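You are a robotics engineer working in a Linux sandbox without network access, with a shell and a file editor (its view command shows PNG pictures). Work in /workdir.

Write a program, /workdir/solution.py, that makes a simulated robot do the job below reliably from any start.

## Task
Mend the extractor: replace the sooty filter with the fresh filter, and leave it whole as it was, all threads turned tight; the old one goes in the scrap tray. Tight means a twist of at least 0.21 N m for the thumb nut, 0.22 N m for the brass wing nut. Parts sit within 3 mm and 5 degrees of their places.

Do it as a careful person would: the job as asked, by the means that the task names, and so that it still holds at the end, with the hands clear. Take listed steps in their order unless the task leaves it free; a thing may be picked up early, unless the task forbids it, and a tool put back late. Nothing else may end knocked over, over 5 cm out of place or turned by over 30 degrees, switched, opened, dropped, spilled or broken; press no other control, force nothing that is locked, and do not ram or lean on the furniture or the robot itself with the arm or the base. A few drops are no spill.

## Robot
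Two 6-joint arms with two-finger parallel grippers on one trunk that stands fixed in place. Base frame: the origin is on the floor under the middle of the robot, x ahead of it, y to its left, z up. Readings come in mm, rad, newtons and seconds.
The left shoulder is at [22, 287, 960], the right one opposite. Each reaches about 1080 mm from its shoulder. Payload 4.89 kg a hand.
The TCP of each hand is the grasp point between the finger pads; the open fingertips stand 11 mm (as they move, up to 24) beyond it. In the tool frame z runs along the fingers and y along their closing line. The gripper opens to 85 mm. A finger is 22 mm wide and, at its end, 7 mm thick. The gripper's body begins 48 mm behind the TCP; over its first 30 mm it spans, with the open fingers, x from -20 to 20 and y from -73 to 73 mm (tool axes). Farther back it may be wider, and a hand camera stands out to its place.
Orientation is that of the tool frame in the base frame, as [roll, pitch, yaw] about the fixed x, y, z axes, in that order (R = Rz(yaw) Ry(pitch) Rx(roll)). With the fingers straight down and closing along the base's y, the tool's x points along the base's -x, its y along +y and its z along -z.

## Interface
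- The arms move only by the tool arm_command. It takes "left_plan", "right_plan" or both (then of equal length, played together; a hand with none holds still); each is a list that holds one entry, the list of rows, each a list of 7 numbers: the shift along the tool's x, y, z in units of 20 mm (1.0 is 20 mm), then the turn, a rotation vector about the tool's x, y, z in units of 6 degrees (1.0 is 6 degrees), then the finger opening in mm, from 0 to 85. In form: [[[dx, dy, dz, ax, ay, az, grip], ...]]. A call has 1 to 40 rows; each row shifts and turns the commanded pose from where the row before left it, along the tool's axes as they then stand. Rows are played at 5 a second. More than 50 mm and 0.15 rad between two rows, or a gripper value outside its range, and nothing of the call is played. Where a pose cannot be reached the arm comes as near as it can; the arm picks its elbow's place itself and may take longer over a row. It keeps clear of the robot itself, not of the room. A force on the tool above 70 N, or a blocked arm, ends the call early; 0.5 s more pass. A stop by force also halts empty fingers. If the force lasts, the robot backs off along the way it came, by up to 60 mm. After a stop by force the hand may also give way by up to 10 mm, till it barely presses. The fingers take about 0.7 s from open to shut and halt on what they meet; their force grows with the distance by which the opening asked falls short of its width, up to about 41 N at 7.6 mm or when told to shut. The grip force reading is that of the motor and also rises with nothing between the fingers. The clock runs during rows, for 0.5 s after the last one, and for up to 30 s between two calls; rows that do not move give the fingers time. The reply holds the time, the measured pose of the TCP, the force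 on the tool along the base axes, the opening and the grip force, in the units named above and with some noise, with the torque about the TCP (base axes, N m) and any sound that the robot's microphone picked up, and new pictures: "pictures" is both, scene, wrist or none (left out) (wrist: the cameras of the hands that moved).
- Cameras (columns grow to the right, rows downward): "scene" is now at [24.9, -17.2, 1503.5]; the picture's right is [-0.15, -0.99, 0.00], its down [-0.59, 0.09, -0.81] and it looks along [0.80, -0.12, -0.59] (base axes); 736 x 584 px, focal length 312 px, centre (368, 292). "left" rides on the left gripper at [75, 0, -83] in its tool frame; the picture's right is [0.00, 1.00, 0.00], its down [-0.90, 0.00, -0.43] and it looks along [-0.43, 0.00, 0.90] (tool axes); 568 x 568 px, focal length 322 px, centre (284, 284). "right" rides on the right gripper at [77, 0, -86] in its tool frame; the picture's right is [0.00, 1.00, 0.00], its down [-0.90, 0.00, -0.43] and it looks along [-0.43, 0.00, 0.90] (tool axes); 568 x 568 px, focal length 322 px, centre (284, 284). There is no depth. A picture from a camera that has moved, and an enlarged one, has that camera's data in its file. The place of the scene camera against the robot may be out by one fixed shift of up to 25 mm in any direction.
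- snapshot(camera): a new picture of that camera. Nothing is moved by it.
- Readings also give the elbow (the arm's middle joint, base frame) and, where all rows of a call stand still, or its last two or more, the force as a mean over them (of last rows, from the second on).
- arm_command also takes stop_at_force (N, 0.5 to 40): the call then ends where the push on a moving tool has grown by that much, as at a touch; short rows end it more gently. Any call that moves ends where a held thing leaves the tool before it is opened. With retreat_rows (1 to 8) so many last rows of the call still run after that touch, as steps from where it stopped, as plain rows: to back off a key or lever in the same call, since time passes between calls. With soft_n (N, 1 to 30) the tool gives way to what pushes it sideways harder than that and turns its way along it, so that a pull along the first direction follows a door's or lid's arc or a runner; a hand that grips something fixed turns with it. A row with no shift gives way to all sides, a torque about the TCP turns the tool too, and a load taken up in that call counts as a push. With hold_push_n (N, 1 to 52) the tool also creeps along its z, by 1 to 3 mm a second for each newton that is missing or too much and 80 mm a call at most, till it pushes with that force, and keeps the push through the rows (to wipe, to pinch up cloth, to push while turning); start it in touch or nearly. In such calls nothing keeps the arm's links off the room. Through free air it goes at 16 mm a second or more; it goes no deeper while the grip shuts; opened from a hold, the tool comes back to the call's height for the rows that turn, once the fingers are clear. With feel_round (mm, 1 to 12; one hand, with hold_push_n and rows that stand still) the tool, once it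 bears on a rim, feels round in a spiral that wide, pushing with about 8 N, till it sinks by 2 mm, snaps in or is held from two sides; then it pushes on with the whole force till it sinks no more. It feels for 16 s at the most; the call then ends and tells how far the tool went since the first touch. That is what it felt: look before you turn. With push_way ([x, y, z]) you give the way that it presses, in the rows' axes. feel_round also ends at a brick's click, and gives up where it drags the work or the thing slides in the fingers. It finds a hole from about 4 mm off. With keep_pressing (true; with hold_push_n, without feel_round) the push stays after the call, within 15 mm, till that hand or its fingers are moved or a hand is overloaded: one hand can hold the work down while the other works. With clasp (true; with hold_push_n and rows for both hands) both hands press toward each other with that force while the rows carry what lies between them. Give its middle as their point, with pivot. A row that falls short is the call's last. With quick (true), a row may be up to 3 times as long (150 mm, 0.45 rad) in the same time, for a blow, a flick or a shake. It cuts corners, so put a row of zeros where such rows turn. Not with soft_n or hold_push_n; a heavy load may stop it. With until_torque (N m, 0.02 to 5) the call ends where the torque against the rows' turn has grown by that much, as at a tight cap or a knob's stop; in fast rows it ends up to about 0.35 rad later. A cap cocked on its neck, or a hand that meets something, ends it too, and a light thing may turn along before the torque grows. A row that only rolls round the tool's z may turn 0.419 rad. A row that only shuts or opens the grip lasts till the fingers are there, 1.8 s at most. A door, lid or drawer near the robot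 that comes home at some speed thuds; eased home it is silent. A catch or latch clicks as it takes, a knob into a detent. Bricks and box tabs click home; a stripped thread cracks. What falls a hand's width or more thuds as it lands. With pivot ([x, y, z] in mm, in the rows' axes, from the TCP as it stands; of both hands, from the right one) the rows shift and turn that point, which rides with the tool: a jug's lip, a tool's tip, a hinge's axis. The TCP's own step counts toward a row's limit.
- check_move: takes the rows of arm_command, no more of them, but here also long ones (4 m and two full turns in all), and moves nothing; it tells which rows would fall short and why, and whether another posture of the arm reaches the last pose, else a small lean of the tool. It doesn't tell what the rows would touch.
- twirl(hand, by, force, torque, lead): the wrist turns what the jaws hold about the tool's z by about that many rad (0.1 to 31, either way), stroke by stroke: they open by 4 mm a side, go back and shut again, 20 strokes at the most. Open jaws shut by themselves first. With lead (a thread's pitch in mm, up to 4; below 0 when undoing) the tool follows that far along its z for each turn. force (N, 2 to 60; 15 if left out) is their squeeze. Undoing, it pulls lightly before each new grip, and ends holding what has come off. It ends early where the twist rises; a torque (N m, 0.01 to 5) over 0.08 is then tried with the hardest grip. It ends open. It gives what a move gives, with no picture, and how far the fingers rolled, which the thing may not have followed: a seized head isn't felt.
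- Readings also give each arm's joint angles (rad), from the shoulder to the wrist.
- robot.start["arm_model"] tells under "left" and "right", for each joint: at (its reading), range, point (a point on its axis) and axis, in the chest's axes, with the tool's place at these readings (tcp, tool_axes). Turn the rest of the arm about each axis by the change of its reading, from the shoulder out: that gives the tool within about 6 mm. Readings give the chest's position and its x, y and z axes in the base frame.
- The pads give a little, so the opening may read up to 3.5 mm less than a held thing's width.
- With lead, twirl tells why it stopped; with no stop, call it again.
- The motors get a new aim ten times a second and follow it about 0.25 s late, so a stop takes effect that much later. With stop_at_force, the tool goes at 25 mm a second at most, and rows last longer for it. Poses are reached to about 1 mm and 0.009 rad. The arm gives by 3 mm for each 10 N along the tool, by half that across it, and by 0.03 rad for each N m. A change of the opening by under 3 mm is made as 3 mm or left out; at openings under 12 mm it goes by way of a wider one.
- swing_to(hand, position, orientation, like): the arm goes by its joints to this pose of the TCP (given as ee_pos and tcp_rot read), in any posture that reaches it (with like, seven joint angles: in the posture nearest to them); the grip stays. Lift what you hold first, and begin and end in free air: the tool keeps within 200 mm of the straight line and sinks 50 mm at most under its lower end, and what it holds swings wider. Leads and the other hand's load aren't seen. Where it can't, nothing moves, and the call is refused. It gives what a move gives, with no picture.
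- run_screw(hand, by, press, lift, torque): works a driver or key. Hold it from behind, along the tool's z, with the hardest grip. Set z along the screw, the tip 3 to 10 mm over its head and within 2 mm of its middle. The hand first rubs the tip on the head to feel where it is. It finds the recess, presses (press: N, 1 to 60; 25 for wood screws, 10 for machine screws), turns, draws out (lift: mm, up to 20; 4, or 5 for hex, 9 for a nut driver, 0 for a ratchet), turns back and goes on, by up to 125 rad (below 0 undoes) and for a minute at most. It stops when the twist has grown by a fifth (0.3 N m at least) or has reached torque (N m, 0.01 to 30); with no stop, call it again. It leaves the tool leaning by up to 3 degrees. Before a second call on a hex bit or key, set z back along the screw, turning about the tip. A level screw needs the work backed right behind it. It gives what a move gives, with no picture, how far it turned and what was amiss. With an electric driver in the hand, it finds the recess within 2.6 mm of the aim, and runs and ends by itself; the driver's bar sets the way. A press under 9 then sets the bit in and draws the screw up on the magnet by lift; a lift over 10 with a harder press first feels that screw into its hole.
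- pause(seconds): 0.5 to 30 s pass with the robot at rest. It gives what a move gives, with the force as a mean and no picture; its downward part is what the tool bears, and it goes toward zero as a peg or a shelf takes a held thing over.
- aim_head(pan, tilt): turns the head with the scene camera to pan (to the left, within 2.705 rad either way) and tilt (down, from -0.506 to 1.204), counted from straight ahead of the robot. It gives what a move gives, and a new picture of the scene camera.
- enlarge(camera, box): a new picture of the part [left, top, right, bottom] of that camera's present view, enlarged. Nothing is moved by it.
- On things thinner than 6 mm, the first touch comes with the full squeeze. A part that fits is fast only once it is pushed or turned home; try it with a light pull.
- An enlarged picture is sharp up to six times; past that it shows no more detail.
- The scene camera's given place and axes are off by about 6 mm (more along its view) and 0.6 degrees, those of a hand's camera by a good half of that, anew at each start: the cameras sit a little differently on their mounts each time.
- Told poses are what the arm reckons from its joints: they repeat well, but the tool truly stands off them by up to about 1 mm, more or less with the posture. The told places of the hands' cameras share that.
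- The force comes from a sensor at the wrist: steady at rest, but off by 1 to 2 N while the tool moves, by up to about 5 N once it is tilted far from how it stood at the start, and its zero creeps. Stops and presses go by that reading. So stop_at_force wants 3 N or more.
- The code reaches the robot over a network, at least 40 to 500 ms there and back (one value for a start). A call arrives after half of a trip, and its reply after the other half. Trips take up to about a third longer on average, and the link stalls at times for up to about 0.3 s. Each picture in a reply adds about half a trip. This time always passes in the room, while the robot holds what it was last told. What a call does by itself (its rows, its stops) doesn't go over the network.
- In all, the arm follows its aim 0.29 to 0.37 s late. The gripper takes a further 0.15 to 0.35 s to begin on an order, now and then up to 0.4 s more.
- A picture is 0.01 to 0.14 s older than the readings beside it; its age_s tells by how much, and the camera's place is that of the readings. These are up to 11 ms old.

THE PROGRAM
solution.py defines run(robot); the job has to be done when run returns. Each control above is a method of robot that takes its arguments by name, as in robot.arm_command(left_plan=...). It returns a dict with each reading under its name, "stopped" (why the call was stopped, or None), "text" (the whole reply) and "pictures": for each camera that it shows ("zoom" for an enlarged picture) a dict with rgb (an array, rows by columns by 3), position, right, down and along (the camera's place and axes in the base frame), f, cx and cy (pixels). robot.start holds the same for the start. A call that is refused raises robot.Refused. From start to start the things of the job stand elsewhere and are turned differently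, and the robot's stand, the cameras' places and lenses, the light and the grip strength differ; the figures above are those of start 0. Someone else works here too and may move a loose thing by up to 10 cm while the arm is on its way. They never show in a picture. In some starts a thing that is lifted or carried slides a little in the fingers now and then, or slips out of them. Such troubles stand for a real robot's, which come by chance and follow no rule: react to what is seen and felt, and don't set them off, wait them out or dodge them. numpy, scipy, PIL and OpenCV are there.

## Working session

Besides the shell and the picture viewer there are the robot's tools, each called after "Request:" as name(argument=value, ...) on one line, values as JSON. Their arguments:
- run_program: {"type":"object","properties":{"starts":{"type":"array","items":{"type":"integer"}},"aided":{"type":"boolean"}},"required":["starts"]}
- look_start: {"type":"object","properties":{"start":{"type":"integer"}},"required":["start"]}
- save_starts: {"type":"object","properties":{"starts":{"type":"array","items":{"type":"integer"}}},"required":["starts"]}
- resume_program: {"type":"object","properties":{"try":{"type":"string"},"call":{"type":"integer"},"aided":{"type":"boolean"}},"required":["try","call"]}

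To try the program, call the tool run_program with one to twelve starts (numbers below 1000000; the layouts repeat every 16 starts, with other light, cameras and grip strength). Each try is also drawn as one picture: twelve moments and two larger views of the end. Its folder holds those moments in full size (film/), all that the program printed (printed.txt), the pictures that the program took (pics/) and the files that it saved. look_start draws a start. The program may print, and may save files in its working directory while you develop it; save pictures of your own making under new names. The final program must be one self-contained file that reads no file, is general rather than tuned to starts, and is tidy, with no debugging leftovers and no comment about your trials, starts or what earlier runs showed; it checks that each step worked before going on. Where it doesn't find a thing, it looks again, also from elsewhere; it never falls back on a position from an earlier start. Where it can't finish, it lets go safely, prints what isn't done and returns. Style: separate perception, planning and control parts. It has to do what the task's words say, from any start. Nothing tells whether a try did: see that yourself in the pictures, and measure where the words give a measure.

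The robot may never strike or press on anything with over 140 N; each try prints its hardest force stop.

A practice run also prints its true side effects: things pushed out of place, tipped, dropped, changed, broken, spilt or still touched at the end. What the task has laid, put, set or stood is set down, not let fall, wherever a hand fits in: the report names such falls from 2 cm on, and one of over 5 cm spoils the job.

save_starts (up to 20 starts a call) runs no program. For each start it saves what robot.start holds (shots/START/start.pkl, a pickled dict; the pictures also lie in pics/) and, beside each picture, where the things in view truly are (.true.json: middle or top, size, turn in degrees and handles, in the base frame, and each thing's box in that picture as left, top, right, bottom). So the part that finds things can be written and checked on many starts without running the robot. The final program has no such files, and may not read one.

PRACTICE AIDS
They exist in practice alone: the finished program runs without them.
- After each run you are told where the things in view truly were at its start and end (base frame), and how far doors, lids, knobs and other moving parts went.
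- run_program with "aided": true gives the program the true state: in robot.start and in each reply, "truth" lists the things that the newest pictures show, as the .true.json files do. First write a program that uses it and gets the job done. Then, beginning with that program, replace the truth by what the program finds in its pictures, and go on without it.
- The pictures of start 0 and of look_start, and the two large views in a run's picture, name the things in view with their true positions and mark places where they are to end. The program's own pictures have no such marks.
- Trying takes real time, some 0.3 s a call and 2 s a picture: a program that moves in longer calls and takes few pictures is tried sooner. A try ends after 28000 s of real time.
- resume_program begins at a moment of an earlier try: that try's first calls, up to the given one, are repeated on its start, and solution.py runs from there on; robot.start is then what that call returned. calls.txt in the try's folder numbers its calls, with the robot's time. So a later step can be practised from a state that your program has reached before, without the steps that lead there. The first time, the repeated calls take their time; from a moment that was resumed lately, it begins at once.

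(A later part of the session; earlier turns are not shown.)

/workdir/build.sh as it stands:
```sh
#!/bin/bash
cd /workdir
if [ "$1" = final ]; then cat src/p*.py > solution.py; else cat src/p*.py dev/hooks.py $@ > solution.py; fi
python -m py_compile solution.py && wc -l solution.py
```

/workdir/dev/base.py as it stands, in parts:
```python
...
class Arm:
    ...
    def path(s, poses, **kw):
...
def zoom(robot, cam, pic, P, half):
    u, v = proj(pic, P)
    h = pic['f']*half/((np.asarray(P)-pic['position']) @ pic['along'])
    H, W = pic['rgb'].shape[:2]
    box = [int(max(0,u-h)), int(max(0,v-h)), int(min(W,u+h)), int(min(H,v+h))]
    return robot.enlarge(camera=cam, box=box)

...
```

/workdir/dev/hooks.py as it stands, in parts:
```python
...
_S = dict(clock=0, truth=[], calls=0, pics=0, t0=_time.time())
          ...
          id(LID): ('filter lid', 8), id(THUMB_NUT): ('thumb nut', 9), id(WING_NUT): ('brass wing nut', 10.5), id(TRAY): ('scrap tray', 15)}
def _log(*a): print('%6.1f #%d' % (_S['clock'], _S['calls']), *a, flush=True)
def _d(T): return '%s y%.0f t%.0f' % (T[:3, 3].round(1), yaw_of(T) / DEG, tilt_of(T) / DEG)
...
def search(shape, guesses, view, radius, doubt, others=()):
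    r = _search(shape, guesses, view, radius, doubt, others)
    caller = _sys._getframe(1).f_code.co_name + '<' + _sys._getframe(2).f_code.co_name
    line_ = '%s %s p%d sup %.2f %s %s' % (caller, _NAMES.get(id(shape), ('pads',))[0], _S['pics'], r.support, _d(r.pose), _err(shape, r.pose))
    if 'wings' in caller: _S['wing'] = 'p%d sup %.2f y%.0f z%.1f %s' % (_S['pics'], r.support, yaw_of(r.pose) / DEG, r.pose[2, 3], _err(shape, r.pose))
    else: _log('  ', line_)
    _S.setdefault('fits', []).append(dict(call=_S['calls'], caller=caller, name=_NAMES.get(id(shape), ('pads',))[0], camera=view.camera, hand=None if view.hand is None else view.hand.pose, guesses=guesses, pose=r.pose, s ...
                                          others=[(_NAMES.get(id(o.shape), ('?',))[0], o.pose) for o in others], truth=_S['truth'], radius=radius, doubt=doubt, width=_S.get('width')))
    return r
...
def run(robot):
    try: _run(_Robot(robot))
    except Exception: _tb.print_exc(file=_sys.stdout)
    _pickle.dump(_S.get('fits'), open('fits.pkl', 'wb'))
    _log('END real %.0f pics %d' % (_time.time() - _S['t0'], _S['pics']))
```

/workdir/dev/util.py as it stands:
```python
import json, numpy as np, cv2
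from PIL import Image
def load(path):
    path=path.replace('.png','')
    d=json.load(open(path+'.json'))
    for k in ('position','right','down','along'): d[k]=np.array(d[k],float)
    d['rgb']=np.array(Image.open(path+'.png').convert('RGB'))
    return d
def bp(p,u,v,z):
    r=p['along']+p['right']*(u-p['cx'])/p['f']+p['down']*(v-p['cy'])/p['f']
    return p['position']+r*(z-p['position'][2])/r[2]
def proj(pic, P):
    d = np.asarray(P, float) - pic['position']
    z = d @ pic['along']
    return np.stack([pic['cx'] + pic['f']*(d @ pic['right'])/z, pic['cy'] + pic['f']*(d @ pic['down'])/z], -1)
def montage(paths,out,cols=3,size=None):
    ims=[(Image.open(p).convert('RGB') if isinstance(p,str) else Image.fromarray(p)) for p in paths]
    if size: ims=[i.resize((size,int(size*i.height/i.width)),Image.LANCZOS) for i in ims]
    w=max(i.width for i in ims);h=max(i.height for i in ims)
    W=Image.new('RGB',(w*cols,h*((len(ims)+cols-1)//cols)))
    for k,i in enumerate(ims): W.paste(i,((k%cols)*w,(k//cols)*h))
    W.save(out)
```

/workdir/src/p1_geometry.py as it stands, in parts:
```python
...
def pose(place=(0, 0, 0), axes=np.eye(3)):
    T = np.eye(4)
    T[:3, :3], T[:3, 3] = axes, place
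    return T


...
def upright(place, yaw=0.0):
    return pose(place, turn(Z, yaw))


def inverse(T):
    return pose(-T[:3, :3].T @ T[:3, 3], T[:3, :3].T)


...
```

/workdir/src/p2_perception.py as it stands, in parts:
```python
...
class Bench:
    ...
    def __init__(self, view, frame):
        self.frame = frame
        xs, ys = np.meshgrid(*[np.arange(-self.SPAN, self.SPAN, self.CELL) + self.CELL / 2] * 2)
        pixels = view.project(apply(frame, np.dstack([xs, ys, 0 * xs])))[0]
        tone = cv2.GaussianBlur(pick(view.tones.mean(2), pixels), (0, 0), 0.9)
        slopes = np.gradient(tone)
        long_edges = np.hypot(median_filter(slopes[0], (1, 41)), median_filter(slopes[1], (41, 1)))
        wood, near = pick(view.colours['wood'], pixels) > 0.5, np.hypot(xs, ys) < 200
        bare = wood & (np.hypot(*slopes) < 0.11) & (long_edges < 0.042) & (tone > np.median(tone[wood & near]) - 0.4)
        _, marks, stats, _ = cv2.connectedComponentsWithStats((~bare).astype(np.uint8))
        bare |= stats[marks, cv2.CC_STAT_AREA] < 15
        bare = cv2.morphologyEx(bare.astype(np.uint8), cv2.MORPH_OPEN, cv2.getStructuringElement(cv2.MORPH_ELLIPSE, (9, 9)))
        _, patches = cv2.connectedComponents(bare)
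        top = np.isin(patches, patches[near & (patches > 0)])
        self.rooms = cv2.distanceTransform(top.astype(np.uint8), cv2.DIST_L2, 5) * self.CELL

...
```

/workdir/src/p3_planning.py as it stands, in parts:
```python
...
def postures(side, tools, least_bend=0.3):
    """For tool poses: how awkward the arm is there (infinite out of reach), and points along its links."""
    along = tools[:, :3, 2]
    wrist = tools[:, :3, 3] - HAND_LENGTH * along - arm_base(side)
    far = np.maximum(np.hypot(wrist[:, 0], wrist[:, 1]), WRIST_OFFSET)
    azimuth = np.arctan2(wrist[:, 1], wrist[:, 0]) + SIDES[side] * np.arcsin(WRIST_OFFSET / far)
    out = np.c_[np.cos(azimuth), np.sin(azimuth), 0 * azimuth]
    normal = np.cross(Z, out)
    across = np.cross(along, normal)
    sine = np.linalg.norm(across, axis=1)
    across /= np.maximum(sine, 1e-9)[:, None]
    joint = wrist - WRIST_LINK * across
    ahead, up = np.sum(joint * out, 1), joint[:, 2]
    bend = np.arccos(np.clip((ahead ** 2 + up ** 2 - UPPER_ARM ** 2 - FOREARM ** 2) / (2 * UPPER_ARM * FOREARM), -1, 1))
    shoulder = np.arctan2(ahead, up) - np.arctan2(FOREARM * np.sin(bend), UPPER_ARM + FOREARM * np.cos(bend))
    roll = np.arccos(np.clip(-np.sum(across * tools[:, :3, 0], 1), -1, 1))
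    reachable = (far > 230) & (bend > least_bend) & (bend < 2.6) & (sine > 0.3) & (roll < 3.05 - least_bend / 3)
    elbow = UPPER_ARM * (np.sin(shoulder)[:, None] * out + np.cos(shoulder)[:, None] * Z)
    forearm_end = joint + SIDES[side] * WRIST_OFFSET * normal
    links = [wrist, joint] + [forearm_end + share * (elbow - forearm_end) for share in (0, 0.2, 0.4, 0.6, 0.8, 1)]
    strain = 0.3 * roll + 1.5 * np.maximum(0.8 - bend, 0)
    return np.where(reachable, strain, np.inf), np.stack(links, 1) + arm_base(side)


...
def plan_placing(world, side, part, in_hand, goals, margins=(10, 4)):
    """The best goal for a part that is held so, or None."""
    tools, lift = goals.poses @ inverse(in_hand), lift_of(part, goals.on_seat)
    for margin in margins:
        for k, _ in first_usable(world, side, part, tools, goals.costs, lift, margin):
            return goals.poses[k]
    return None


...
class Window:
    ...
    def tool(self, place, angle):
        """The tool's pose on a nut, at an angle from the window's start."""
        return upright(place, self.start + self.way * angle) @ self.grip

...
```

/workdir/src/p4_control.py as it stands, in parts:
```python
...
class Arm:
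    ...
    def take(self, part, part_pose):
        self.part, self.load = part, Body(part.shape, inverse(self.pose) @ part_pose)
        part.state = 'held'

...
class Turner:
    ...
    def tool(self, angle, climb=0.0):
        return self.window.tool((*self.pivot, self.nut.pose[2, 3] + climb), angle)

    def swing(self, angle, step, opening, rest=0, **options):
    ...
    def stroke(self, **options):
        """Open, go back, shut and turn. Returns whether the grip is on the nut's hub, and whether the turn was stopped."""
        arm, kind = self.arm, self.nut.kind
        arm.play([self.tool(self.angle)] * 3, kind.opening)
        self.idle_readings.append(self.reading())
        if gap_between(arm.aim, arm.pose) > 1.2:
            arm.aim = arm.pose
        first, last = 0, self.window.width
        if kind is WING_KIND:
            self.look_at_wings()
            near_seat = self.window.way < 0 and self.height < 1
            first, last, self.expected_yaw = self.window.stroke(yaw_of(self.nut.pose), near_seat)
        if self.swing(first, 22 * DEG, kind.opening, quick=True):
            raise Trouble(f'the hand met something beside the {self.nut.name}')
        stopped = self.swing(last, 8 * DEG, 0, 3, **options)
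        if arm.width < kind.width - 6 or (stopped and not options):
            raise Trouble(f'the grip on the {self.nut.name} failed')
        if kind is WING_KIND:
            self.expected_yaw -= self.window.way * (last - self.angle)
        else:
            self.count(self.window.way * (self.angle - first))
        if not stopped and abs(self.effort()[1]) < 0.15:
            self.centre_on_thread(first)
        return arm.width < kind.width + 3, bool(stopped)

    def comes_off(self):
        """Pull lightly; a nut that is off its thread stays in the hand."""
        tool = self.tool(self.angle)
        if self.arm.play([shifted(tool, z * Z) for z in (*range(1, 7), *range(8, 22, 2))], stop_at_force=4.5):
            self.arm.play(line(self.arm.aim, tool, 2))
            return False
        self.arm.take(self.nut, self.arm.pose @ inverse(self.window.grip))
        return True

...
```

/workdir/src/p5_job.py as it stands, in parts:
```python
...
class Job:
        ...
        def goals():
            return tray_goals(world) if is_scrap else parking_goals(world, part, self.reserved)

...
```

View /workdir/pics/m1.png

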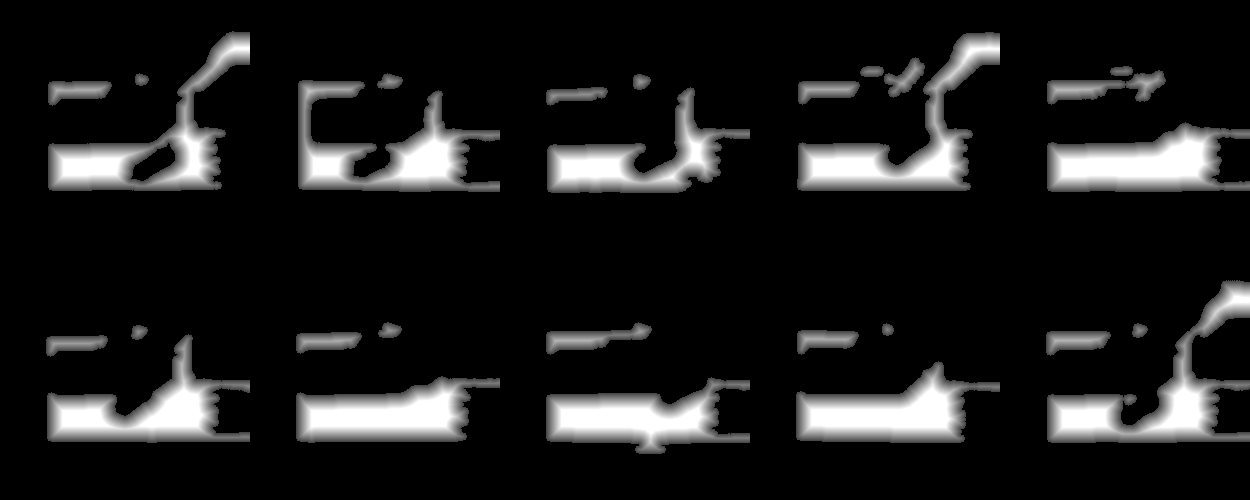

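```bash
cd /workdir; python - <<'E'
s=open('src/p2_perception.py').read()
s=s.replace("bare = wood & (np.hypot(*slopes) < 0.11) & (long_edges < 0.042) & (tone > np.median(tone[wood & near]) - 0.4)","bare = wood & (np.hypot(*slopes) < 0.11) & (tone > np.median(tone[wood & near]) - 0.4)")
s=s.replace("""        bare |= stats[marks, cv2.CC_STAT_AREA] < 15
""","""        bare = (bare | (stats[marks, cv2.CC_STAT_AREA] < 15)) & (long_edges < 0.042)
""")
open('src/p2_perception.py','w').write(s)
s=open('dev/hooks.py').read()
s=s.replace("""    else: _log('  ', line_)""","""    elif not caller.startswith('<list'): _log('  ', line_)""")
open('dev/hooks.py','w').write(s)
E
./build.sh
```

```text
1573 solution.py
```

Request:
run_program(starts=[0], aided=true)

```text
start 0: the program ran to its end; ended at 176 s after 80 calls; force stops 0; side effects: fume wing1 is still touched; picture: runs/027_start0/film.png
truly, at the start (base frame, mm): fresh filter middle [609.0, -179.0, 942.0], turned 86.0 degrees; intake cowl middle [698.0, -38.0, 1062.0], turned -45.0 degrees; brass wing nut middle [639.0, 21.0, 990.0], turned -45.0 degrees; brass wing nut middle [757.0, -96.0, 990.0], turned -45.0 degrees; fume scrap top [546.0, 114.0, 904.0], turned -45.0 degrees; scrap tray middle [546.0, 114.0, 915.0], turned -45.0 degrees; leaflet middle [764.0, 240.0, 1020.0], turned -47.0 degrees
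truly, at the end (base frame, mm): fresh filter middle [609.0, -179.0, 942.0], turned 86.0 degrees; intake cowl middle [698.0, -38.0, 1062.0], turned -45.0 degrees; brass wing nut middle [639.0, 21.0, 990.0], turned -45.0 degrees; brass wing nut middle [757.0, -96.0, 996.0], turned 2.0 degrees; fume scrap top [546.0, 114.0, 904.0], turned -45.0 degrees; extractor housing middle [698.0, -38.0, 995.0], turned -45.0 degrees; left workbench drawer middle [719.0, -160.0, 778.0], slid to 0.0 (shut 0.0, open 415.0); ear defenders middle [969.0, 49.0, 941.0], turned 45.0 degrees; scrap tray middle [546.0, 114.0, 915.0], turned -45.0 degrees; leaflet middle [764.0, 240.0, 1020.0], turned -47.0 degrees
truly, parts that move: left workbench drawer slides from 0 (shut) to 415 (open) mm: 0 at the start, 0 to 0 on the way, 0 at the end
t0 ERR [ 1.8 -1.1 -0.2] yaw 0 truetilt 0
  33.4 #19 === take off right wing nut real 31
  47.6 #20 travel right [ 767.7 -113.3 1057.8] h302 l15 off 1.6
  47.6 #21    look_at<confirm brass wing nut p14 sup 0.79 [757.3 -95.  979.3] y-45 t0 ERR [ 0.3  1.  -0.2] yaw 0 truetilt 0
  52.2 #24    look_at<approach brass wing nut p15 sup 0.83 [756.7 -94.6 979.1] y-45 t0 ERR [-0.3  1.4 -0.4] yaw 0 truetilt 0
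  52.2 #24 window right start 258 W 106 [ 761.  -100.8 1009.2] h302 l15
  59.5 #28   stroke h0.0 a106 w16.0  F [-3.6 -2.3  0.7] tw 0.06 piv [756.5 -95. ] st 0 p16 sup 0.83 y-45 z979.1 ERR [-0.1  1.4 -0.4] yaw 0 truetilt 0
  68.9 #32   stroke h0.3 a106 w15.6  F [ 0.  -0.7  3.5] tw 0.05 piv [756.6 -95.1] st 0 p17 sup 0.82 y24 z979.7 ERR [-0.7  1.5 -0.8] yaw 0 truetilt 0
  78.2 #36   stroke h0.9 a106 w36.0  F [-2.2 -0.7  0.3] tw 0.03 piv [756.4 -95.3] st 0 p18 sup 0.80 y-17 z980.3 ERR [-0.5  1.  -0.2] yaw -0 truetilt 0
  87.5 #40   stroke h1.3 a106 w16.4  F [0.3 1.3 0.1] tw 0.05 piv [756.3 -95.1] st 0 p19 sup 0.83 y89 z980.6 ERR [-0.7  1.  -0.9] yaw -0 truetilt 0
  95.8 #44   stroke h1.8 a106 w36.0  F [0.4 1.4 0.2] tw 0.01 piv [756.3 -95. ] st 0 p20 sup 0.82 y-164 z981.2 ERR [-0.3  0.9 -0.3] yaw -0 truetilt 0
 104.5 #48   stroke h2.1 a106 w16.0  F [ 0.1 -0.   0.3] tw 0.04 piv [756.3 -95. ] st 0 p21 sup 0.83 y-76 z981.1 ERR [-0.8  1.4 -0.4] yaw 0 truetilt 0
 113.4 #52   stroke h2.5 a106 w15.6  F [-0.4 -1.3  1.3] tw 0.03 piv [756.4 -95.1] st 0 p22 sup 0.81 y24 z981.6 ERR [-0.4  1.3 -0.9] yaw 0 truetilt 0
 122.0 #56   stroke h3.1 a106 w36.0  F [-0.5 -0.7 -0.1] tw 0.04 piv [756.3 -95.2] st 0 p23 sup 0.81 y163 z982.2 ERR [-0.1  1.3 -0.3] yaw 1 truetilt 0
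 131.2 #60   stroke h3.6 a106 w16.4  F [ 0.   0.5 -0.2] tw 0.05 piv [756.3 -95.1] st 0 p24 sup 0.83 y-91 z982.5 ERR [-0.6  1.5  0. ] yaw 1 truetilt 0
 139.5 #64   stroke h4.0 a106 w36.0  F [ 0.5  1.  -0.1] tw 0.03 piv [756.3 -95. ] st 0 p25 sup 0.83 y15 z983.5 ERR [ 0.3  1.3 -0. ] yaw 0 truetilt 0
 148.3 #68   stroke h4.4 a106 w16.0  F [-0.4 -0.8 -0.1] tw 0.04 piv [756.3 -95.1] st 0 p26 sup 0.84 y104 z983.0 ERR [-0.8  1.5 -0.5] yaw 0 truetilt 0
 157.7 #72   stroke h4.8 a106 w15.6  F [-0.1  0.2  2.4] tw 0.05 piv [756.3 -95.1] st 0 p27 sup 0.83 y-156 z983.6 ERR [-0.4  1.3  0.1] yaw -0 truetilt 0
 166.6 #76   stroke h5.4 a106 w36.0  F [-0.6 -0.6  0.1] tw 0.04 piv [756.3 -95.2] st 0 p28 sup 0.82 y-18 z984.3 ERR [-0.1  1.3 -0.2] yaw 0 truetilt 0
Not done: the grip on the right wing nut failed.
 175.6 #80 END real 101 pics 29
```

```bash
cd /workdir; head -20 runs/027_start0/printed.txt; tail -8 runs/027_start0/calls.txt | cut -c1-400; ls runs/027_start0/pics | tail -4
```

```text
   5.9 #3    hunt<find_extractor intake cowl p1 sup 0.70 [717.1 -33.6 915.7] y-45 t0 ERR [19.1  4.4 15.7] yaw -0 truetilt 0
   5.9 #4    hunt<find_extractor intake cowl p2 sup 0.82 [707.1 -33.4 921.3] y-44 t0 ERR [ 9.1  4.6 21.3] yaw 1 truetilt 0
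  13.6 #5 travel left [ 615.7   19.4 1271. ] h150 l15 off 0.9
  13.6 #6    calibrate<measure_extractor pads p3 sup 0.86 [-4.8  2.3 12.9] y0 t0 
  13.6 #7    hunt<measure_extractor intake cowl p4 sup 0.85 [698.  -38.  901.3] y-45 t0 ERR [-0.  -0.   1.3] yaw 0 truetilt 0
  13.6 #8    hunt<measure_extractor intake cowl p5 sup 0.86 [697.7 -37.9 901.5] y-45 t0 ERR [-0.3  0.1  1.5] yaw 0 truetilt 0
  21.5 #9 travel left [ 350.  450. 1260.] h180 l-0 off 1.4
  25.6 #10 travel right [ 606.3  -90.7 1251.2] h210 l15 off 1.7
  25.6 #11    calibrate<measure_extractor pads p6 sup 0.87 [-4.2 -5.6  0.4] y0 t0 
  25.6 #12    hunt<measure_extractor intake cowl p7 sup 0.80 [698.5 -38.6 900. ] y-45 t0 ERR [ 0.5 -0.6  0. ] yaw 0 truetilt 0
  25.6 #13    hunt<measure_extractor intake cowl p8 sup 0.81 [698.5 -38.5 900. ] y-45 t0 ERR [ 0.5 -0.5  0. ] yaw 0 truetilt 0
  33.4 #14 travel right [ 350. -450. 1260.] h180 l-0 off 0.4
  33.4 #16    hunt<survey scrap tray p10 sup 0.73 [552.2 113.5 892.8] y-45 t0 no truth
  33.4 #16    hunt<survey scrap tray p10 sup 0.47 [569.3 130.  892. ] y-45 t0 no truth
  33.4 #16    hunt<survey scrap tray p10 sup 0.40 [516.7 149.4 902.6] y-134 t0 no truth
  33.4 #17    hunt<survey scrap tray p11 sup 0.79 [556.5 115.  887.6] y-45 t0 no truth
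  33.4 #18    hunt<survey filter p12 sup 0.64 [ 616.4 -181.6  894.8] y-45 t0 ERR [ 7.4 -2.6 -4.7] yaw 0 truetilt 0
  33.4 #18    hunt<survey filter p12 sup 0.25 [ 985.4 -201.6  903.7] y-45 t0 ERR [376.4 -22.6   4.2] yaw 0 truetilt 0
  33.4 #18    hunt<survey filter p12 sup 0.30 [304.8  98.6 900.4] y-45 t0 ERR [-304.2  277.6    0.9] yaw 0 truetilt 0
  33.4 #18    hunt<survey filter p12 sup 0.25 [467.9 253.3 905.5] y-45 t0 ERR [-141.1  432.3    6. ] yaw 0 truetilt 0
73 159.7 s arm_command
74 159.8 s enlarge
75 161.9 s arm_command
76 166.6 s arm_command
77 168.4 s arm_command
78 168.4 s enlarge
79 170.6 s arm_command
80 175.6 s arm_command
094_zoom.json
094_zoom.png
099_zoom.json
099_zoom.png
```

```bash
cd /workdir; python -c "
import sys;sys.path.insert(0,'dev')
from util import *
import glob
f=sorted(glob.glob('runs/027_start0/film/*'));print(f)
montage(['runs/027_start0/pics/094_zoom.png','runs/027_start0/pics/099_zoom.png',f[-1]],'pics/m1.png',3,560)
"
```

```text
['runs/027_start0/film/00_0s.png', 'runs/027_start0/film/01_14s.png', 'runs/027_start0/film/02_29s.png', 'runs/027_start0/film/03_41s.png', 'runs/027_start0/film/04_54s.png', 'runs/027_start0/film/05_69s.png', 'runs/027_start0/film/06_96s.png', 'runs/027_start0/film/07_113s.png', 'runs/027_start0/film/08_131s.png', 'runs/027_start0/film/09_148s.png', 'runs/027_start0/film/10_167s.png', 'runs/027_start0/film/11_176s.png']
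```

View /workdir/pics/m1.png

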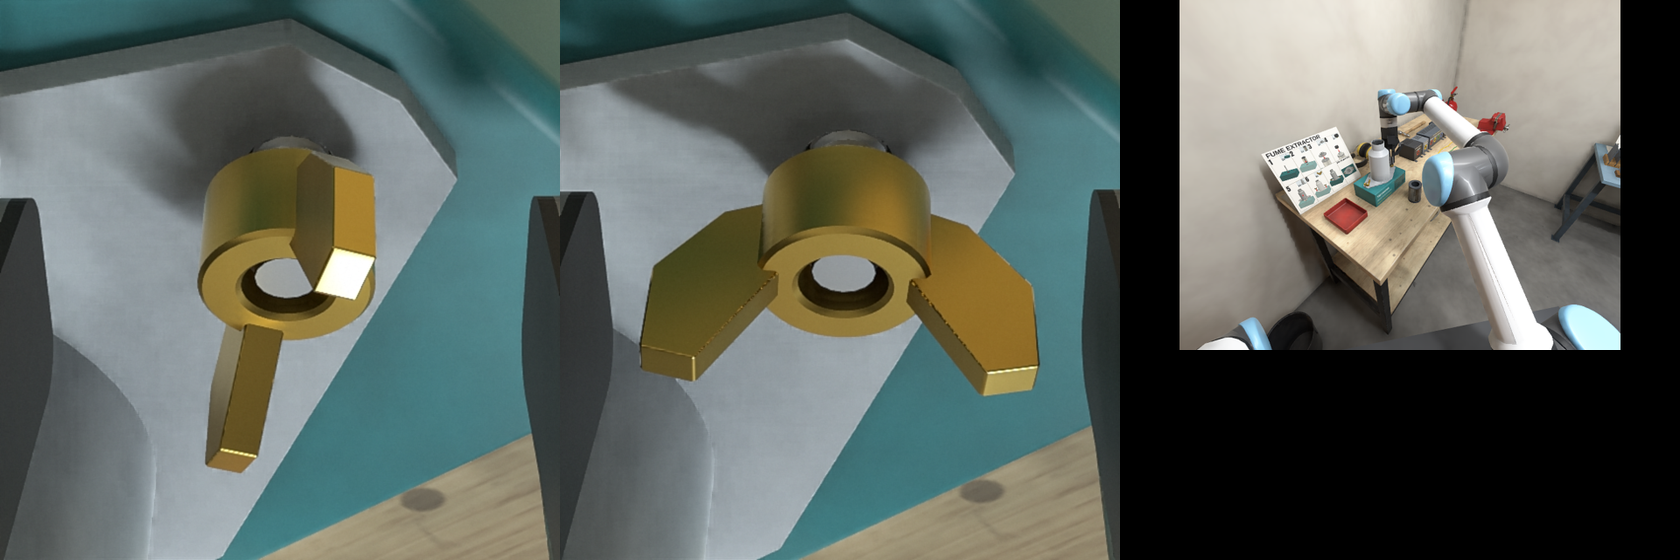

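```bash
cd /workdir; cat > solution.py <<'E'
def run(robot):
    print(robot.start['text'][:1500])
    r=robot.enlarge(camera='right',box=[150,200,420,470])
E
```

```text
(no output)
```

Request:
resume_program(try="027_start0", call=80, aided=true)

```text
start 0: the program ran to its end; ended at 176 s after 1 calls; force stops 0; side effects: fume wing1 is still touched; picture: runs/028_start0/film.png
truly, at the start (base frame, mm): fresh filter middle [609.0, -179.0, 942.0], turned 86.0 degrees; intake cowl middle [698.0, -38.0, 1062.0], turned -45.0 degrees; brass wing nut middle [639.0, 21.0, 990.0], turned -45.0 degrees; brass wing nut middle [757.0, -96.0, 990.0], turned -45.0 degrees; fume scrap top [546.0, 114.0, 904.0], turned -45.0 degrees; scrap tray middle [546.0, 114.0, 915.0], turned -45.0 degrees; leaflet middle [764.0, 240.0, 1020.0], turned -47.0 degrees
truly, at the end (base frame, mm): fresh filter middle [609.0, -179.0, 942.0], turned 86.0 degrees; intake cowl middle [698.0, -38.0, 1062.0], turned -45.0 degrees; brass wing nut middle [639.0, 21.0, 990.0], turned -45.0 degrees; brass wing nut middle [757.0, -96.0, 996.0], turned 2.0 degrees; fume scrap top [546.0, 114.0, 904.0], turned -45.0 degrees; extractor housing middle [698.0, -38.0, 995.0], turned -45.0 degrees; left workbench drawer middle [719.0, -160.0, 778.0], slid to 0.0 (shut 0.0, open 415.0); ear defenders middle [969.0, 49.0, 941.0], turned 45.0 degrees; scrap tray middle [546.0, 114.0, 915.0], turned -45.0 degrees; leaflet middle [764.0, 240.0, 1020.0], turned -47.0 degrees
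truly, parts that move: left workbench drawer slides from 0 (shut) to 415 (open) mm: 0 at the start, 0 to 0 on the way, 0 at the end
clock: 175.6
left_ee_pos: [350.1, 450.9, 1258.8]
left_tcp_rot: [-3.14, 0.004, -3.141]
left_wrist_force: [0.0, 0.0, -0.1]
left_mean force: [-0.25, 0.25, -0.14]
left_torque: [0.0, 0.0, 0.01]
left_grip_width: 85.2
left_grip_force: 0.0
left_joint angles: [-0.585, -0.483, 0.0, 1.621, 1.14, 1.567, -0.586]
left_elbow: [-101.2, 305.2, 1336.1]
right_ee_pos: [763.5, -95.2, 1020.4]
right_tcp_rot: [-3.138, 0.258, 0.063]
right_wrist_force: [3.2, -0.1, 10.3]
right_mean force: [3.22, -0.48, 10.13]
right_torque: [0.12, -0.03, -0.06]
right_grip_width: 4.0
right_grip_force: 37.0
right_joint angles: [0.243, 0.92, 0.0, 0.494, 1.159, 1.522, -2.967]
right_elbow: [386.2, -331.8, 1218.0]
right joints allow a turn about the tool's z of: [5.934, 0.0]
chest position: [-0.1, 0.1, 960.1]
chest axes: [[1.0, 0.0, 0.0002], [0.0, 1.0, -0.0001], [-0.0002, 0.0001, 1.0]]
head pan, tilt: [-0.154, 0.634]
```

```bash
cd /workdir; ls runs/028_start0/pics; python -c "
import sys;sys.path.insert(0,'dev')
from util import *
import glob
montage(sorted(glob.glob('runs/028_start0/pics/*zoom.png'))[-1:],'pics/m1.png',1,700)
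"; python -c "
import pickle;s=pickle.load(open('shots/0/start.pkl','rb'))
for j in s['arm_model']['right']['joints'] if 'joints' in s['arm_model']['right'] else s['arm_model']['right'].items(): print(j)" | cut -c1-300
```

```text
104_zoom.json
104_zoom.png
('at', [0.38083, -0.22166, 0.0, 1.41249, 1.18892, 1.57254, 0.37804])
('range', [[-2.96706, 2.96706], [-1.65806, 1.95477], [0.0, 0.0], [0.03491, 2.86234], [-1.15192, 4.76475], [-2.96706, 2.96706], [-3.05433, 3.05433]])
('point', [[60.0, -420.0, 0.0], [8.7, -291.9, 0.0], [8.7, -291.9, 0.0], [-29.3, -448.2, 414.6], [308.6, -312.9, 560.0], [261.4, -195.0, 560.0], [354.1, -158.1, 459.8]])
('axis', [[0.0, 0.0, 1.0], [-0.3717, 0.9283, 0.0], [0.0, 0.0, 0.0], [-0.3717, 0.9283, 0.0], [0.3717, -0.9283, 0.0], [-0.9283, -0.3717, 0.0019], [-0.0011, -0.0023, -1.0]])
('slides', [False, False, False, False, False, False, False])
('tcp', [354.0, -158.4, 317.8])
('tool_axes', [[-1.0, -0.0028, 0.0011], [-0.0028, 1.0, -0.0023], [-0.0011, -0.0023, -1.0]])
```

View /workdir/pics/m1.png

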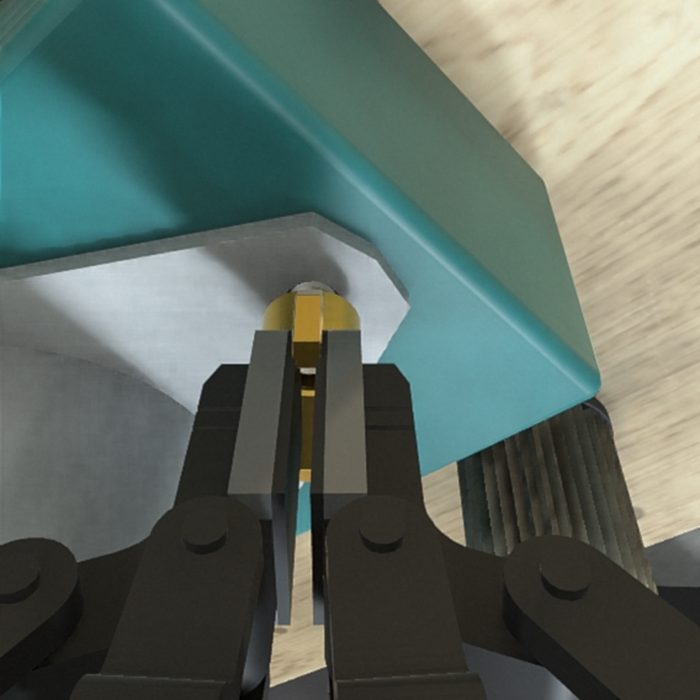

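```bash
cd /workdir; python - <<'E'
def sub(f,*pairs):
    s=open(f).read()
    for a,b in pairs:
        assert a in s,(f,a)
        s=s.replace(a,b)
    open(f,'w').write(s)
sub('src/p3_planning.py',("(roll < 3.05 - least_bend / 3)","(roll < 3.0 - least_bend / 4)"),
 ("tools, lift = goals.poses @ inverse(in_hand), lift_of","tools, lift = pose(2 * Z) @ goals.poses @ inverse(in_hand), lift_of"))
sub('src/p4_control.py',("""        return self.window.tool((*self.pivot, self.nut.pose[2, 3] + climb), angle)
""","""        deeper = np.clip(self.height, 0, 2)
        return self.window.tool((*self.pivot, self.nut.pose[2, 3] + climb - deeper), angle)
"""),
("if arm.width < kind.width - 6 or (stopped and not options):","if arm.width < 2 or (stopped and not options):"),
("return arm.width < kind.width + 3, bool(stopped)","return abs(arm.width - kind.width) < 3, bool(stopped)"),
("        self.arm.take(self.nut, self.arm.pose @ inverse(self.window.grip))\n",
 "        self.arm.take(self.nut, self.arm.pose @ inverse(tool) @ upright((*self.pivot, self.nut.pose[2, 3]), self.expected_yaw))\n"))
sub('dev/hooks.py',("def _log(*a): print('%6.1f #%d' % (_S['clock'], _S['calls']), *a, flush=True)",
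"""_LOG = open('log.txt', 'w')
def _log(*a): print('%6.1f #%d' % (_S['clock'], _S['calls']), *a, file=_LOG, flush=True)
_print = print
def print(*a, **k):
    _print(*a, **k)
    if 'file' not in k: _log('>>>', *a)"""),
("elif not caller.startswith('<list'): _log","elif '<' not in caller.split('<',1)[1] and not _sys._getframe(1).f_locals.get('rough') is None or not caller.startswith('hunt'): _log"),
("    _log('END real","    print('END real"))
E
./build.sh
```

```text
1579 solution.py
```

Request:
run_program(starts=[0,2], aided=true)

```text
start 0: the program ran to its end; ended at 253 s after 119 calls; force stops 0; side effects: fume wing1 is still touched; picture: runs/029_start0/film.png
truly, at the start (base frame, mm): fresh filter middle [609.0, -179.0, 942.0], turned 86.0 degrees; intake cowl middle [698.0, -38.0, 1062.0], turned -45.0 degrees; brass wing nut middle [639.0, 21.0, 990.0], turned -45.0 degrees; brass wing nut middle [757.0, -96.0, 990.0], turned -45.0 degrees; fume scrap top [546.0, 114.0, 904.0], turned -45.0 degrees; scrap tray middle [546.0, 114.0, 915.0], turned -45.0 degrees; leaflet middle [764.0, 240.0, 1020.0], turned -47.0 degrees
truly, at the end (base frame, mm): fresh filter middle [609.0, -179.0, 942.0], turned 86.0 degrees; intake cowl middle [698.0, -38.0, 1062.0], turned -45.0 degrees; brass wing nut middle [639.0, 21.0, 990.0], turned -45.0 degrees; brass wing nut middle [757.0, -96.0, 1017.0], turned 8.0 degrees; fume scrap top [546.0, 114.0, 904.0], turned -45.0 degrees; extractor housing middle [698.0, -38.0, 995.0], turned -45.0 degrees; left workbench drawer middle [719.0, -160.0, 778.0], slid to 0.0 (shut 0.0, open 415.0); ear defenders middle [969.0, 49.0, 941.0], turned 45.0 degrees; scrap tray middle [546.0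, 114.0, 915.0], turned -45.0 degrees; leaflet middle [764.0, 240.0, 1020.0], turned -47.0 degrees
truly, parts that move: left workbench drawer slides from 0 (shut) to 415 (open) mm: 0 at the start, 0 to 0 on the way, 0 at the end
Not done: the right hand has no clear way.
END real 159 pics 38

start 2: the program ran to its end; ended at 1779 s after 866 calls; force stops 0; side effects: none; picture: runs/029_start2/film.png
truly, at the start (base frame, mm): fresh filter middle [526.0, -155.0, 942.0], turned 43.0 degrees; intake cowl middle [627.0, 33.0, 1062.0], turned -45.0 degrees; brass wing nut middle [569.0, 92.0, 990.0], turned -45.0 degrees; brass wing nut middle [686.0, -26.0, 990.0], turned -45.0 degrees; fume scrap top [475.0, 185.0, 904.0], turned -45.0 degrees; scrap tray middle [475.0, 185.0, 915.0], turned -45.0 degrees; leaflet middle [715.0, 326.0, 1020.0], turned -45.0 degrees; extractor housing middle [627.0, 33.0, 995.0], turned -45.0 degrees
truly, at the end (base frame, mm): fresh filter middle [628.0, 32.0, 1018.0], turned 53.0 degrees; intake cowl middle [626.0, 33.0, 1062.0], turned -46.0 degrees; brass wing nut middle [569.0, 92.0, 990.0], turned -33.0 degrees; brass wing nut middle [685.0, -27.0, 990.0], turned -118.0 degrees; sooty filter middle [475.0, 184.0, 946.0], turned -30.0 degrees; fume scrap top [475.0, 185.0, 904.0], turned -45.0 degrees; extractor housing middle [627.0, 32.0, 995.0], turned -46.0 degrees; left workbench drawer middle [648.0, -89.0, 778.0], slid to 0.0 (shut 0.0, open 415.0); ear defenders middle [898.0, 120.0, 941.0], turned 45.0 degrees; scrap tray middle [475.0, 185.0, 915.0], turned -45.0 degrees; yellow plug middle [847.0, -286.0, 907.0], turned 45.0 degrees; green plug middle [812.0, -321.0, 907.0],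 turned 45.0 degrees; leaflet middle [715.0, 326.0, 1020.0], turned -45.0 degrees; red plug middle [784.0, -364.0, 907.0], turned 45.0 degrees; blue plug middle [741.0, -392.0, 907.0], turned 45.0 degrees
truly, parts that move: left workbench drawer slides from 0 (shut) to 415 (open) mm: 0 at the start, 0 to 0 on the way, 0 at the end
The thumb nut is tight at 0.42 N m.
The left wing nut is tight at 0.46 N m.
Not done: the right wing nut does not turn.
END real 1022 pics 156
```

```bash
cd /workdir; grep -v "stroke h" runs/029_start2/log.txt | sed 's/ truetilt 0//; s/look_at<//; s/brass //' | cut -c1-150 | head -150
```

```text
   5.8 #4    hunt<find_extractor intake cowl p2 sup 0.75 [626.1  46.  900. ] y-45 t0 ERR [-0.9 13.  -0. ] yaw 0
  12.7 #5 travel left [ 588.2   67.8 1269.3] h150 l-0 off 1.4
  12.7 #6    calibrate<measure_extractor pads p3 sup 0.85 [ 0.4 -2.6  2.7] y0 t0 
  12.7 #8    hunt<measure_extractor intake cowl p5 sup 0.87 [627.7  32.2 902.6] y-45 t0 ERR [ 0.7 -0.8  2.6] yaw -0
  19.6 #9 travel left [ 350.  450. 1260.] h180 l-0 off 0.9
  24.0 #10 travel right [ 536.3  -20.6 1252.2] h210 l15 off 1.8
  24.0 #11    calibrate<measure_extractor pads p6 sup 0.89 [ 1.  -3.3  3.4] y0 t0 
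  24.0 #13    hunt<measure_extractor intake cowl p8 sup 0.83 [627.7  32.7 900.5] y-45 t0 ERR [ 0.7 -0.3  0.5] yaw 0
  31.0 #14 travel right [ 350. -450. 1260.] h180 l-0 off 2.1
  31.0 #17    hunt<survey scrap tray p11 sup 0.76 [484.  188.7 889.1] y-45 t0 no truth
  31.0 #19    hunt<survey filter p13 sup 0.76 [ 533.1 -156.2  893.2] y-45 t0 ERR [ 7.1 -1.2 -6.3] yaw 0
  31.0 #19 === take off right wing nut real 27
  44.3 #20 travel right [ 699.9  -39.7 1058.2] h314 l15 off 0.9
  44.3 #21    confirm wing nut p14 sup 0.79 [684.3 -24.3 980.2] y-45 t0 ERR [-1.7  1.7  0.7] yaw -0
  48.9 #24    approach wing nut p15 sup 0.82 [684.2 -24.3 980.3] y-45 t0 ERR [-1.8  1.7  0.8] yaw -0
  48.9 #24 window right start 258 W 110 [ 688.   -29.6 1009.9] h313 l15
 207.7 #94   pull False
 229.8 #103   pull True
 237.9 #104 travel right [ 706.7 -164.7  971.9] h176 l15 off 1.4
 237.9 #105    look_at_load<check_load wing nut p35 sup 0.83 [ 714.2 -166.1  943.1] y-163 t1 ERR [1.2 0.  0.6] yaw -0
 244.0 #108 lower -> -0.3 lat [-0.5 -1. ] w 16.1
 247.8 #111    confirm wing nut p36 sup 0.83 [ 712.6 -165.8  900.1] y-165 t0 ERR [0.6 0.2 0.6] yaw 0
 247.8 #111 === take off left wing nut real 161
 254.0 #112 travel right [ 350. -450. 1260.] h180 l-0 off 1.3
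 258.4 #113 travel left [ 555.1  104.7 1058.2] h136 l15 off 1.0
 258.4 #114    confirm wing nut p37 sup 0.84 [569.6  91.  980.8] y-45 t0 ERR [ 0.6 -1.   1.3] yaw -0
 262.9 #117    approach wing nut p38 sup 0.85 [569.6  91.1 981.1] y-45 t0 ERR [ 0.6 -0.9  1.6] yaw -0
 262.9 #117 window left start 78 W 114 [ 564.8   95.  1010.4] h136 l15
 411.4 #183   pull False
 423.4 #189   pull False
 445.4 #198   pull True
 451.1 #199 travel left [ 650.3 -277.8  971.9] h175 l15 off 1.7
 451.1 #200    look_at_load<check_load wing nut p58 sup 0.83 [ 657.7 -277.3  941.8] y16 t0 ERR [ 1.7 -0.3  0.3] yaw -0
 457.5 #203 lower -> -0.4 lat [0.1 0.5] w 16.1
 461.3 #206    confirm wing nut p59 sup 0.83 [ 656.  -277.6  900.4] y15 t0 ERR [ 1.  -0.6  0.9] yaw -0
 461.3 #206 === take off cowl real 306
 466.9 #207 travel left [ 619.2   37.6 1193.2] h150 l8 off 0.3
 466.9 #208    confirm intake cowl p60 sup 0.85 [627.8  32.1 977.3] y-45 t0 ERR [ 0.8 -0.9  1.3] yaw -0
 471.3 #211    approach intake cowl p61 sup 0.86 [627.8  32.4 977.6] y-45 t0 ERR [ 0.8 -0.6  1.6] yaw -0
 487.0 #215 travel left [ 370.7   33.7 1111.7] h150 l8 off 1.1
 487.0 #216    look_at_load<check_load intake cowl p62 sup 0.84 [370.7  30.6 945.2] y-45 t1 ERR [ 1.2 -1.3  2.2] yaw 0 truetilt 1
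 493.4 #219 lower -> 1.4 lat [0.4 0.2] w 52.1
 497.2 #222    confirm intake cowl p63 sup 0.83 [373.6  32.1 901. ] y-45 t0 ERR [ 0.6 -0.9  1. ] yaw -0
 497.2 #222 === take off thumb nut real 323
 502.3 #223 travel left [ 350.  450. 1260.] h180 l-0 off 0.8
 507.3 #224 travel right [ 627.7   32.7 1155.5] h208 l-0 off 0.2
 507.3 #225    confirm thumb nut p64 sup 0.85 [ 627.1   33.2 1077.3] y-45 t0 ERR [0.1 0.2 0.3] yaw 0
 511.7 #228    approach thumb nut p65 sup 0.81 [ 627.6   33.3 1076.5] y-45 t0 ERR [ 0.6  0.3 -0.5] yaw 0
 511.7 #228 window right start 118 W 180 [ 627.1   33.5 1105.7] h208 l-0
 646.5 #265   pull True
 653.5 #266 travel right [ 755.5 -235.7  970.5] h178 l0 off 2.4
 653.5 #267    look_at_load<check_load thumb nut p66 sup 0.80 [ 756.4 -235.6  939.9] y-165 t2 ERR [ 1.7  0.4 -1.1] yaw 0
 659.9 #270 lower -> -1.3 lat [-0.  -0.4] w 29.1
 663.5 #273    confirm thumb nut p67 sup 0.84 [ 754.4 -236.2  899.5] y-165 t0 ERR [ 0.4 -0.2 -0.5] yaw 0
 663.5 #273 === take off lid real 408
 668.9 #274 travel right [ 627.7   32.7 1141.8] h210 l-0 off 0.8
 668.9 #275    confirm filter lid p68 sup 0.75 [ 627.2   33.  1060.9] y-45 t0 ERR [ 0.2  0.  -0.1] yaw 0
 673.1 #278    approach filter lid p69 sup 0.74 [ 627.2   33.4 1061. ] y-45 t0 ERR [0.2 0.4 0. ] yaw 0
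 683.6 #282 travel right [514.8 -52.4 974.8] h210 l0 off 1.0
 683.6 #283    look_at_load<check_load filter lid p70 sup 0.69 [514.3 -51.9 944.7] y-45 t1 ERR [ 0.3  0.3 -0.3] yaw 0
 689.7 #286 lower -> -0.2 lat [-0.1  0.1] w 27.3
 693.5 #289    confirm filter lid p71 sup 0.74 [514.2 -52.9 900. ] y-45 t0 ERR [ 0.2  0.1 -0. ] yaw 0
 693.5 #289 === take off sooty filter real 421
 700.0 #290 travel right [ 350. -450. 1260.] h180 l-0 off 1.8
 704.7 #291 travel left [ 627.7   32.7 1105.9] h150 l-0 off 0.4
 704.7 #292    confirm filter p72 sup 0.82 [628.4  31.9 976.3] y-45 t0 ERR [ 1.4 -1.1  0.8] yaw 0
 709.1 #295    approach filter p73 sup 0.81 [628.3  32.1 976.2] y-45 t0 ERR [ 1.3 -0.9  0.7] yaw 0
 723.0 #299 travel left [ 475.1  185.1 1027.9] h165 l-0 off 0.6
 723.0 #300    confirm scrap tray p74 sup 0.84 [476.5 183.9 900.9] y-45 t0 ERR [ 1.5 -1.1  0.9] yaw 0
 723.0 #301    look_at_load<check_load filter p75 sup 0.82 [474.7 183.5 948.7] y-30 t1 ERR [ 1.4 -0.8  1.2] yaw 0 truetilt 1
 729.6 #304 lower -> -0.1 lat [-0.2 -0.3] w 57.7
 733.5 #307    confirm filter p76 sup 0.91 [476.3 183.5 904.8] y-30 t0 ERR [ 1.3 -0.5  1.3] yaw 0
 733.5 #307 === put back fresh filter real 438
 737.6 #308 travel left [ 350.  450. 1260.] h180 l-0 off 1.0
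 741.5 #309 travel right [ 526.4 -154.1 1029.9] h195 l-0 off 0.6
 741.5 #310    confirm filter p77 sup 0.73 [ 526.5 -155.6  900.1] y-45 t0 ERR [ 0.5 -0.6  0.6] yaw 0
 746.0 #313    approach filter p78 sup 0.78 [ 526.5 -155.2  899.9] y-45 t0 ERR [ 0.5 -0.2  0.4] yaw 0
 757.2 #317 travel right [ 627.7   32.7 1184.9] h210 l-0 off 0.6
 757.2 #318    confirm extractor housing p79 sup 0.80 [627.7  33.  899.3] y-45 t0 ERR [ 0.7  0.  -0.2] yaw -0
 757.2 #319    look_at_load<check_load filter p80 sup 0.81 [ 626.6   32.2 1105.7] y-30 t1 ERR [ 0.1 -0.1  0.2] yaw 0
 767.7 #322 lower -> 2.0 lat [ 0.2 -0.1] w 57.7
 771.5 #325    confirm filter p81 sup 0.76 [627.9  33.  976.1] y-30 t0 ERR [-0.1  0.   0.6] yaw 0
 771.5 #325 === put back lid real 454
 776.2 #326 travel right [514.2 -52.9 980.3] h210 l-0 off 0.6
 776.2 #327    confirm filter lid p82 sup 0.78 [514.3 -52.7 900. ] y-45 t0 ERR [ 0.3  0.3 -0. ] yaw 0
 780.4 #330    approach filter lid p83 sup 0.70 [514.9 -52.3 899.1] y-45 t0 ERR [ 0.9  0.7 -0.9] yaw 0
 790.6 #334 travel right [ 627.7   33.  1134.7] h210 l-0 off 1.7
 790.6 #335    confirm extractor housing p84 sup 0.75 [628.   33.6 898.9] y-45 t0 ERR [ 1.   0.6 -0.6] yaw -0
 790.6 #336    look_at_load<check_load filter lid p85 sup 0.70 [ 626.1   31.3 1105.2] y-45 t1 ERR [0.2 1.2 0.2] yaw 0
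 798.7 #339 lower -> 1.4 lat [ 0.2 -0.2] w 27.3
 802.5 #342    confirm filter lid p86 sup 0.74 [ 627.9   33.7 1060.6] y-45 t0 ERR [ 0.9  0.7 -0.4] yaw 0
 802.5 #342 === put back thumb nut real 468
 808.5 #343 travel right [ 754.4 -236.2  977.6] h180 l-0 off 1.9
 808.5 #344    confirm thumb nut p87 sup 0.82 [ 754.5 -236.2  899.6] y-165 t0 ERR [ 0.5 -0.2 -0.4] yaw 0
 812.7 #347    approach thumb nut p88 sup 0.78 [ 754.9 -236.1  899.8] y-165 t0 ERR [ 0.9 -0.1 -0.2] yaw 0
 823.9 #351 travel right [ 628.    33.6 1132. ] h210 l0 off 0.5
 823.9 #352    confirm extractor housing p89 sup 0.82 [628.   33.2 898.7] y-45 t0 ERR [ 1.   0.2 -0.8] yaw -0
 823.9 #353    look_at_load<check_load thumb nut p90 sup 0.82 [ 629.9   34.3 1102.9] y-135 t1 ERR [ 1.7  1.3 -2.1] yaw 0
 829.6 #356 lower -> 7.4 lat [0.8 0.4] w 28.8
 833.2 #359    confirm thumb nut p91 sup 0.85 [ 627.5   33.5 1083.9] y-135 t0 ERR [ 0.5  0.5 -1.1] yaw 0
 835.3 #360 travel right [ 627.5   33.5 1161.9] h208 l-0 off 0.4
 835.3 #361    confirm thumb nut p92 sup 0.85 [ 627.5   33.4 1084.1] y-135 t0 ERR [ 0.5  0.4 -0.9] yaw 0
 839.5 #364    approach thumb nut p93 sup 0.80 [ 627.8   33.5 1084. ] y-135 t0 ERR [ 0.8  0.5 -1. ] yaw 0
 839.5 #364 window right start 298 W 180 [ 627.7   33.5 1112. ] h208 l-0
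 978.9 #403     nip a70 tw -0.15 w 28.8 [-0.6 -1.2 -0.4]
 980.2 #404     nip a74 tw 0.04 w 28.8 [-1.5 -0.7 -0.1]
 981.5 #405     nip a78 tw 0.08 w 28.8 [-0.9 -3.1 -0.2]
 982.9 #406     nip a82 tw 0.06 w 28.8 [-1.6 -0.9 -0.1]
 987.9 #409     nip a1 tw -0.23 w 29.4 [-1.2 -1.7 -0.1]
 989.2 #410     nip a5 tw 0.17 w 29.4 [ 0.2 -0.9  0.4]
 990.5 #411     nip a9 tw 0.18 w 29.4 [-0.4 -1.4  0.5]
 991.8 #412     nip a13 tw 0.21 w 29.4 [-0.9 -1.6  0.5]
 993.1 #413     nip a17 tw 0.26 w 29.4 [-0.7 -1.6  0.2]
 994.4 #414     nip a21 tw 0.27 w 29.4 [-1.1 -1.5  0.2]
 995.7 #415     nip a25 tw 0.29 w 29.4 [-1.  -1.8  0.3]
 997.0 #416     nip a29 tw 0.24 w 30.1 [-0.6 -1.5  0.5]
 998.3 #417     nip a33 tw 0.27 w 30.1 [-0.7 -1.4  0.4]
1000.8 #419     nip a37 tw 0.23 w 30.1 [-0.9 -0.9  0.2]
1002.1 #420     nip a41 tw 0.21 w 30.1 [-1.1 -1.   0.5]
1003.4 #421     nip a45 tw 0.16 w 29.4 [-1.  -1.1  0. ]
1004.7 #422     nip a49 tw 0.14 w 29.1 [-0.9 -0.8  0.1]
1007.1 #424     nip a53 tw 0.19 w 28.8 [-1.2 -1.5  0.4]
1010.8 #427     nip a57 tw 0.27 w 29.1 [-0.5 -0.6  0.3]
1013.2 #429     nip a61 tw 0.28 w 29.1 [-0.7 -0.9  0.3]
1016.8 #432     nip a65 tw 0.28 w 29.1 [-0.8 -0.9  0.2]
1020.4 #435     nip a69 tw 0.32 w 29.1 [-0.8 -0.7  0.4]
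1022.8 #437     nip a73 tw 0.27 w 29.1 [-1.  -0.9  0.1]
1026.1 #439     nip a77 tw 0.26 w 29.1 [-1.1 -0.6  0.1]
1029.8 #442     nip a81 tw 0.27 w 29.1 [-0.7 -0.8  0. ]
1033.3 #445     nip a85 tw 0.27 w 29.4 [-0.8 -0.7  0.2]
1034.6 #446     nip a89 tw 0.24 w 30.1 [-0.5 -0.5  0.5]
1037.0 #448     nip a93 tw 0.25 w 30.1 [-0.7 -0.2  0.3]
1038.3 #449     nip a97 tw 0.26 w 30.1 [-0.5 -0.5  0.3]
1039.6 #450     nip a101 tw 0.13 w 29.4 [-0.6 -0.6  0.3]
1041.8 #451     nip a105 tw -0.09 w 29.1 [-0.3 -0.1 -0.1]
1044.2 #453     nip a109 tw 0.26 w 28.8 [-0.4 -0.4  2.6]
1047.7 #456     nip a113 tw 0.29 w 29.1 [-0.5 -0.2  0.6]
1051.2 #459     nip a117 tw 0.26 w 29.4 [-0.3 -0.3  0.6]
1054.7 #462     nip a121 tw 0.24 w 30.1 [-0.5 -0.3  0.5]
1057.1 #464     nip a125 tw 0.30 w 30.1 [-0.5 -0.   0.3]
1059.5 #466     nip a129 tw 0.23 w 30.1 [-0.6 -0.3  0.3]
1060.8 #467     nip a133 tw 0.21 w 29.4 [-0.2 -0.1  0.2]
1062.2 #468     nip a137 tw 0.10 w 29.4 [-0.4 -0.1  0.2]
1064.6 #470     nip a141 tw 0.23 w 29.1 [-0.3  0.   0.6]
1068.1 #473     nip a145 tw 0.30 w 29.1 [-0.3  0.   0.8]
1071.7 #476     nip a149 tw 0.31 w 29.4 [-0.3  0.2  0.5]
1075.2 #479     nip a153 tw 0.27 w 29.4 [0.3 0.2 0.7]
1076.5 #480     nip a157 tw 0.29 w 30.1 [0.1 0.1 0.4]
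1077.8 #481     nip a161 tw 0.29 w 30.1 [0.1 0.1 0.2]
1079.1 #482     nip a165 tw 0.17 w 29.4 [ 0.3 -0.3  0. ]
```

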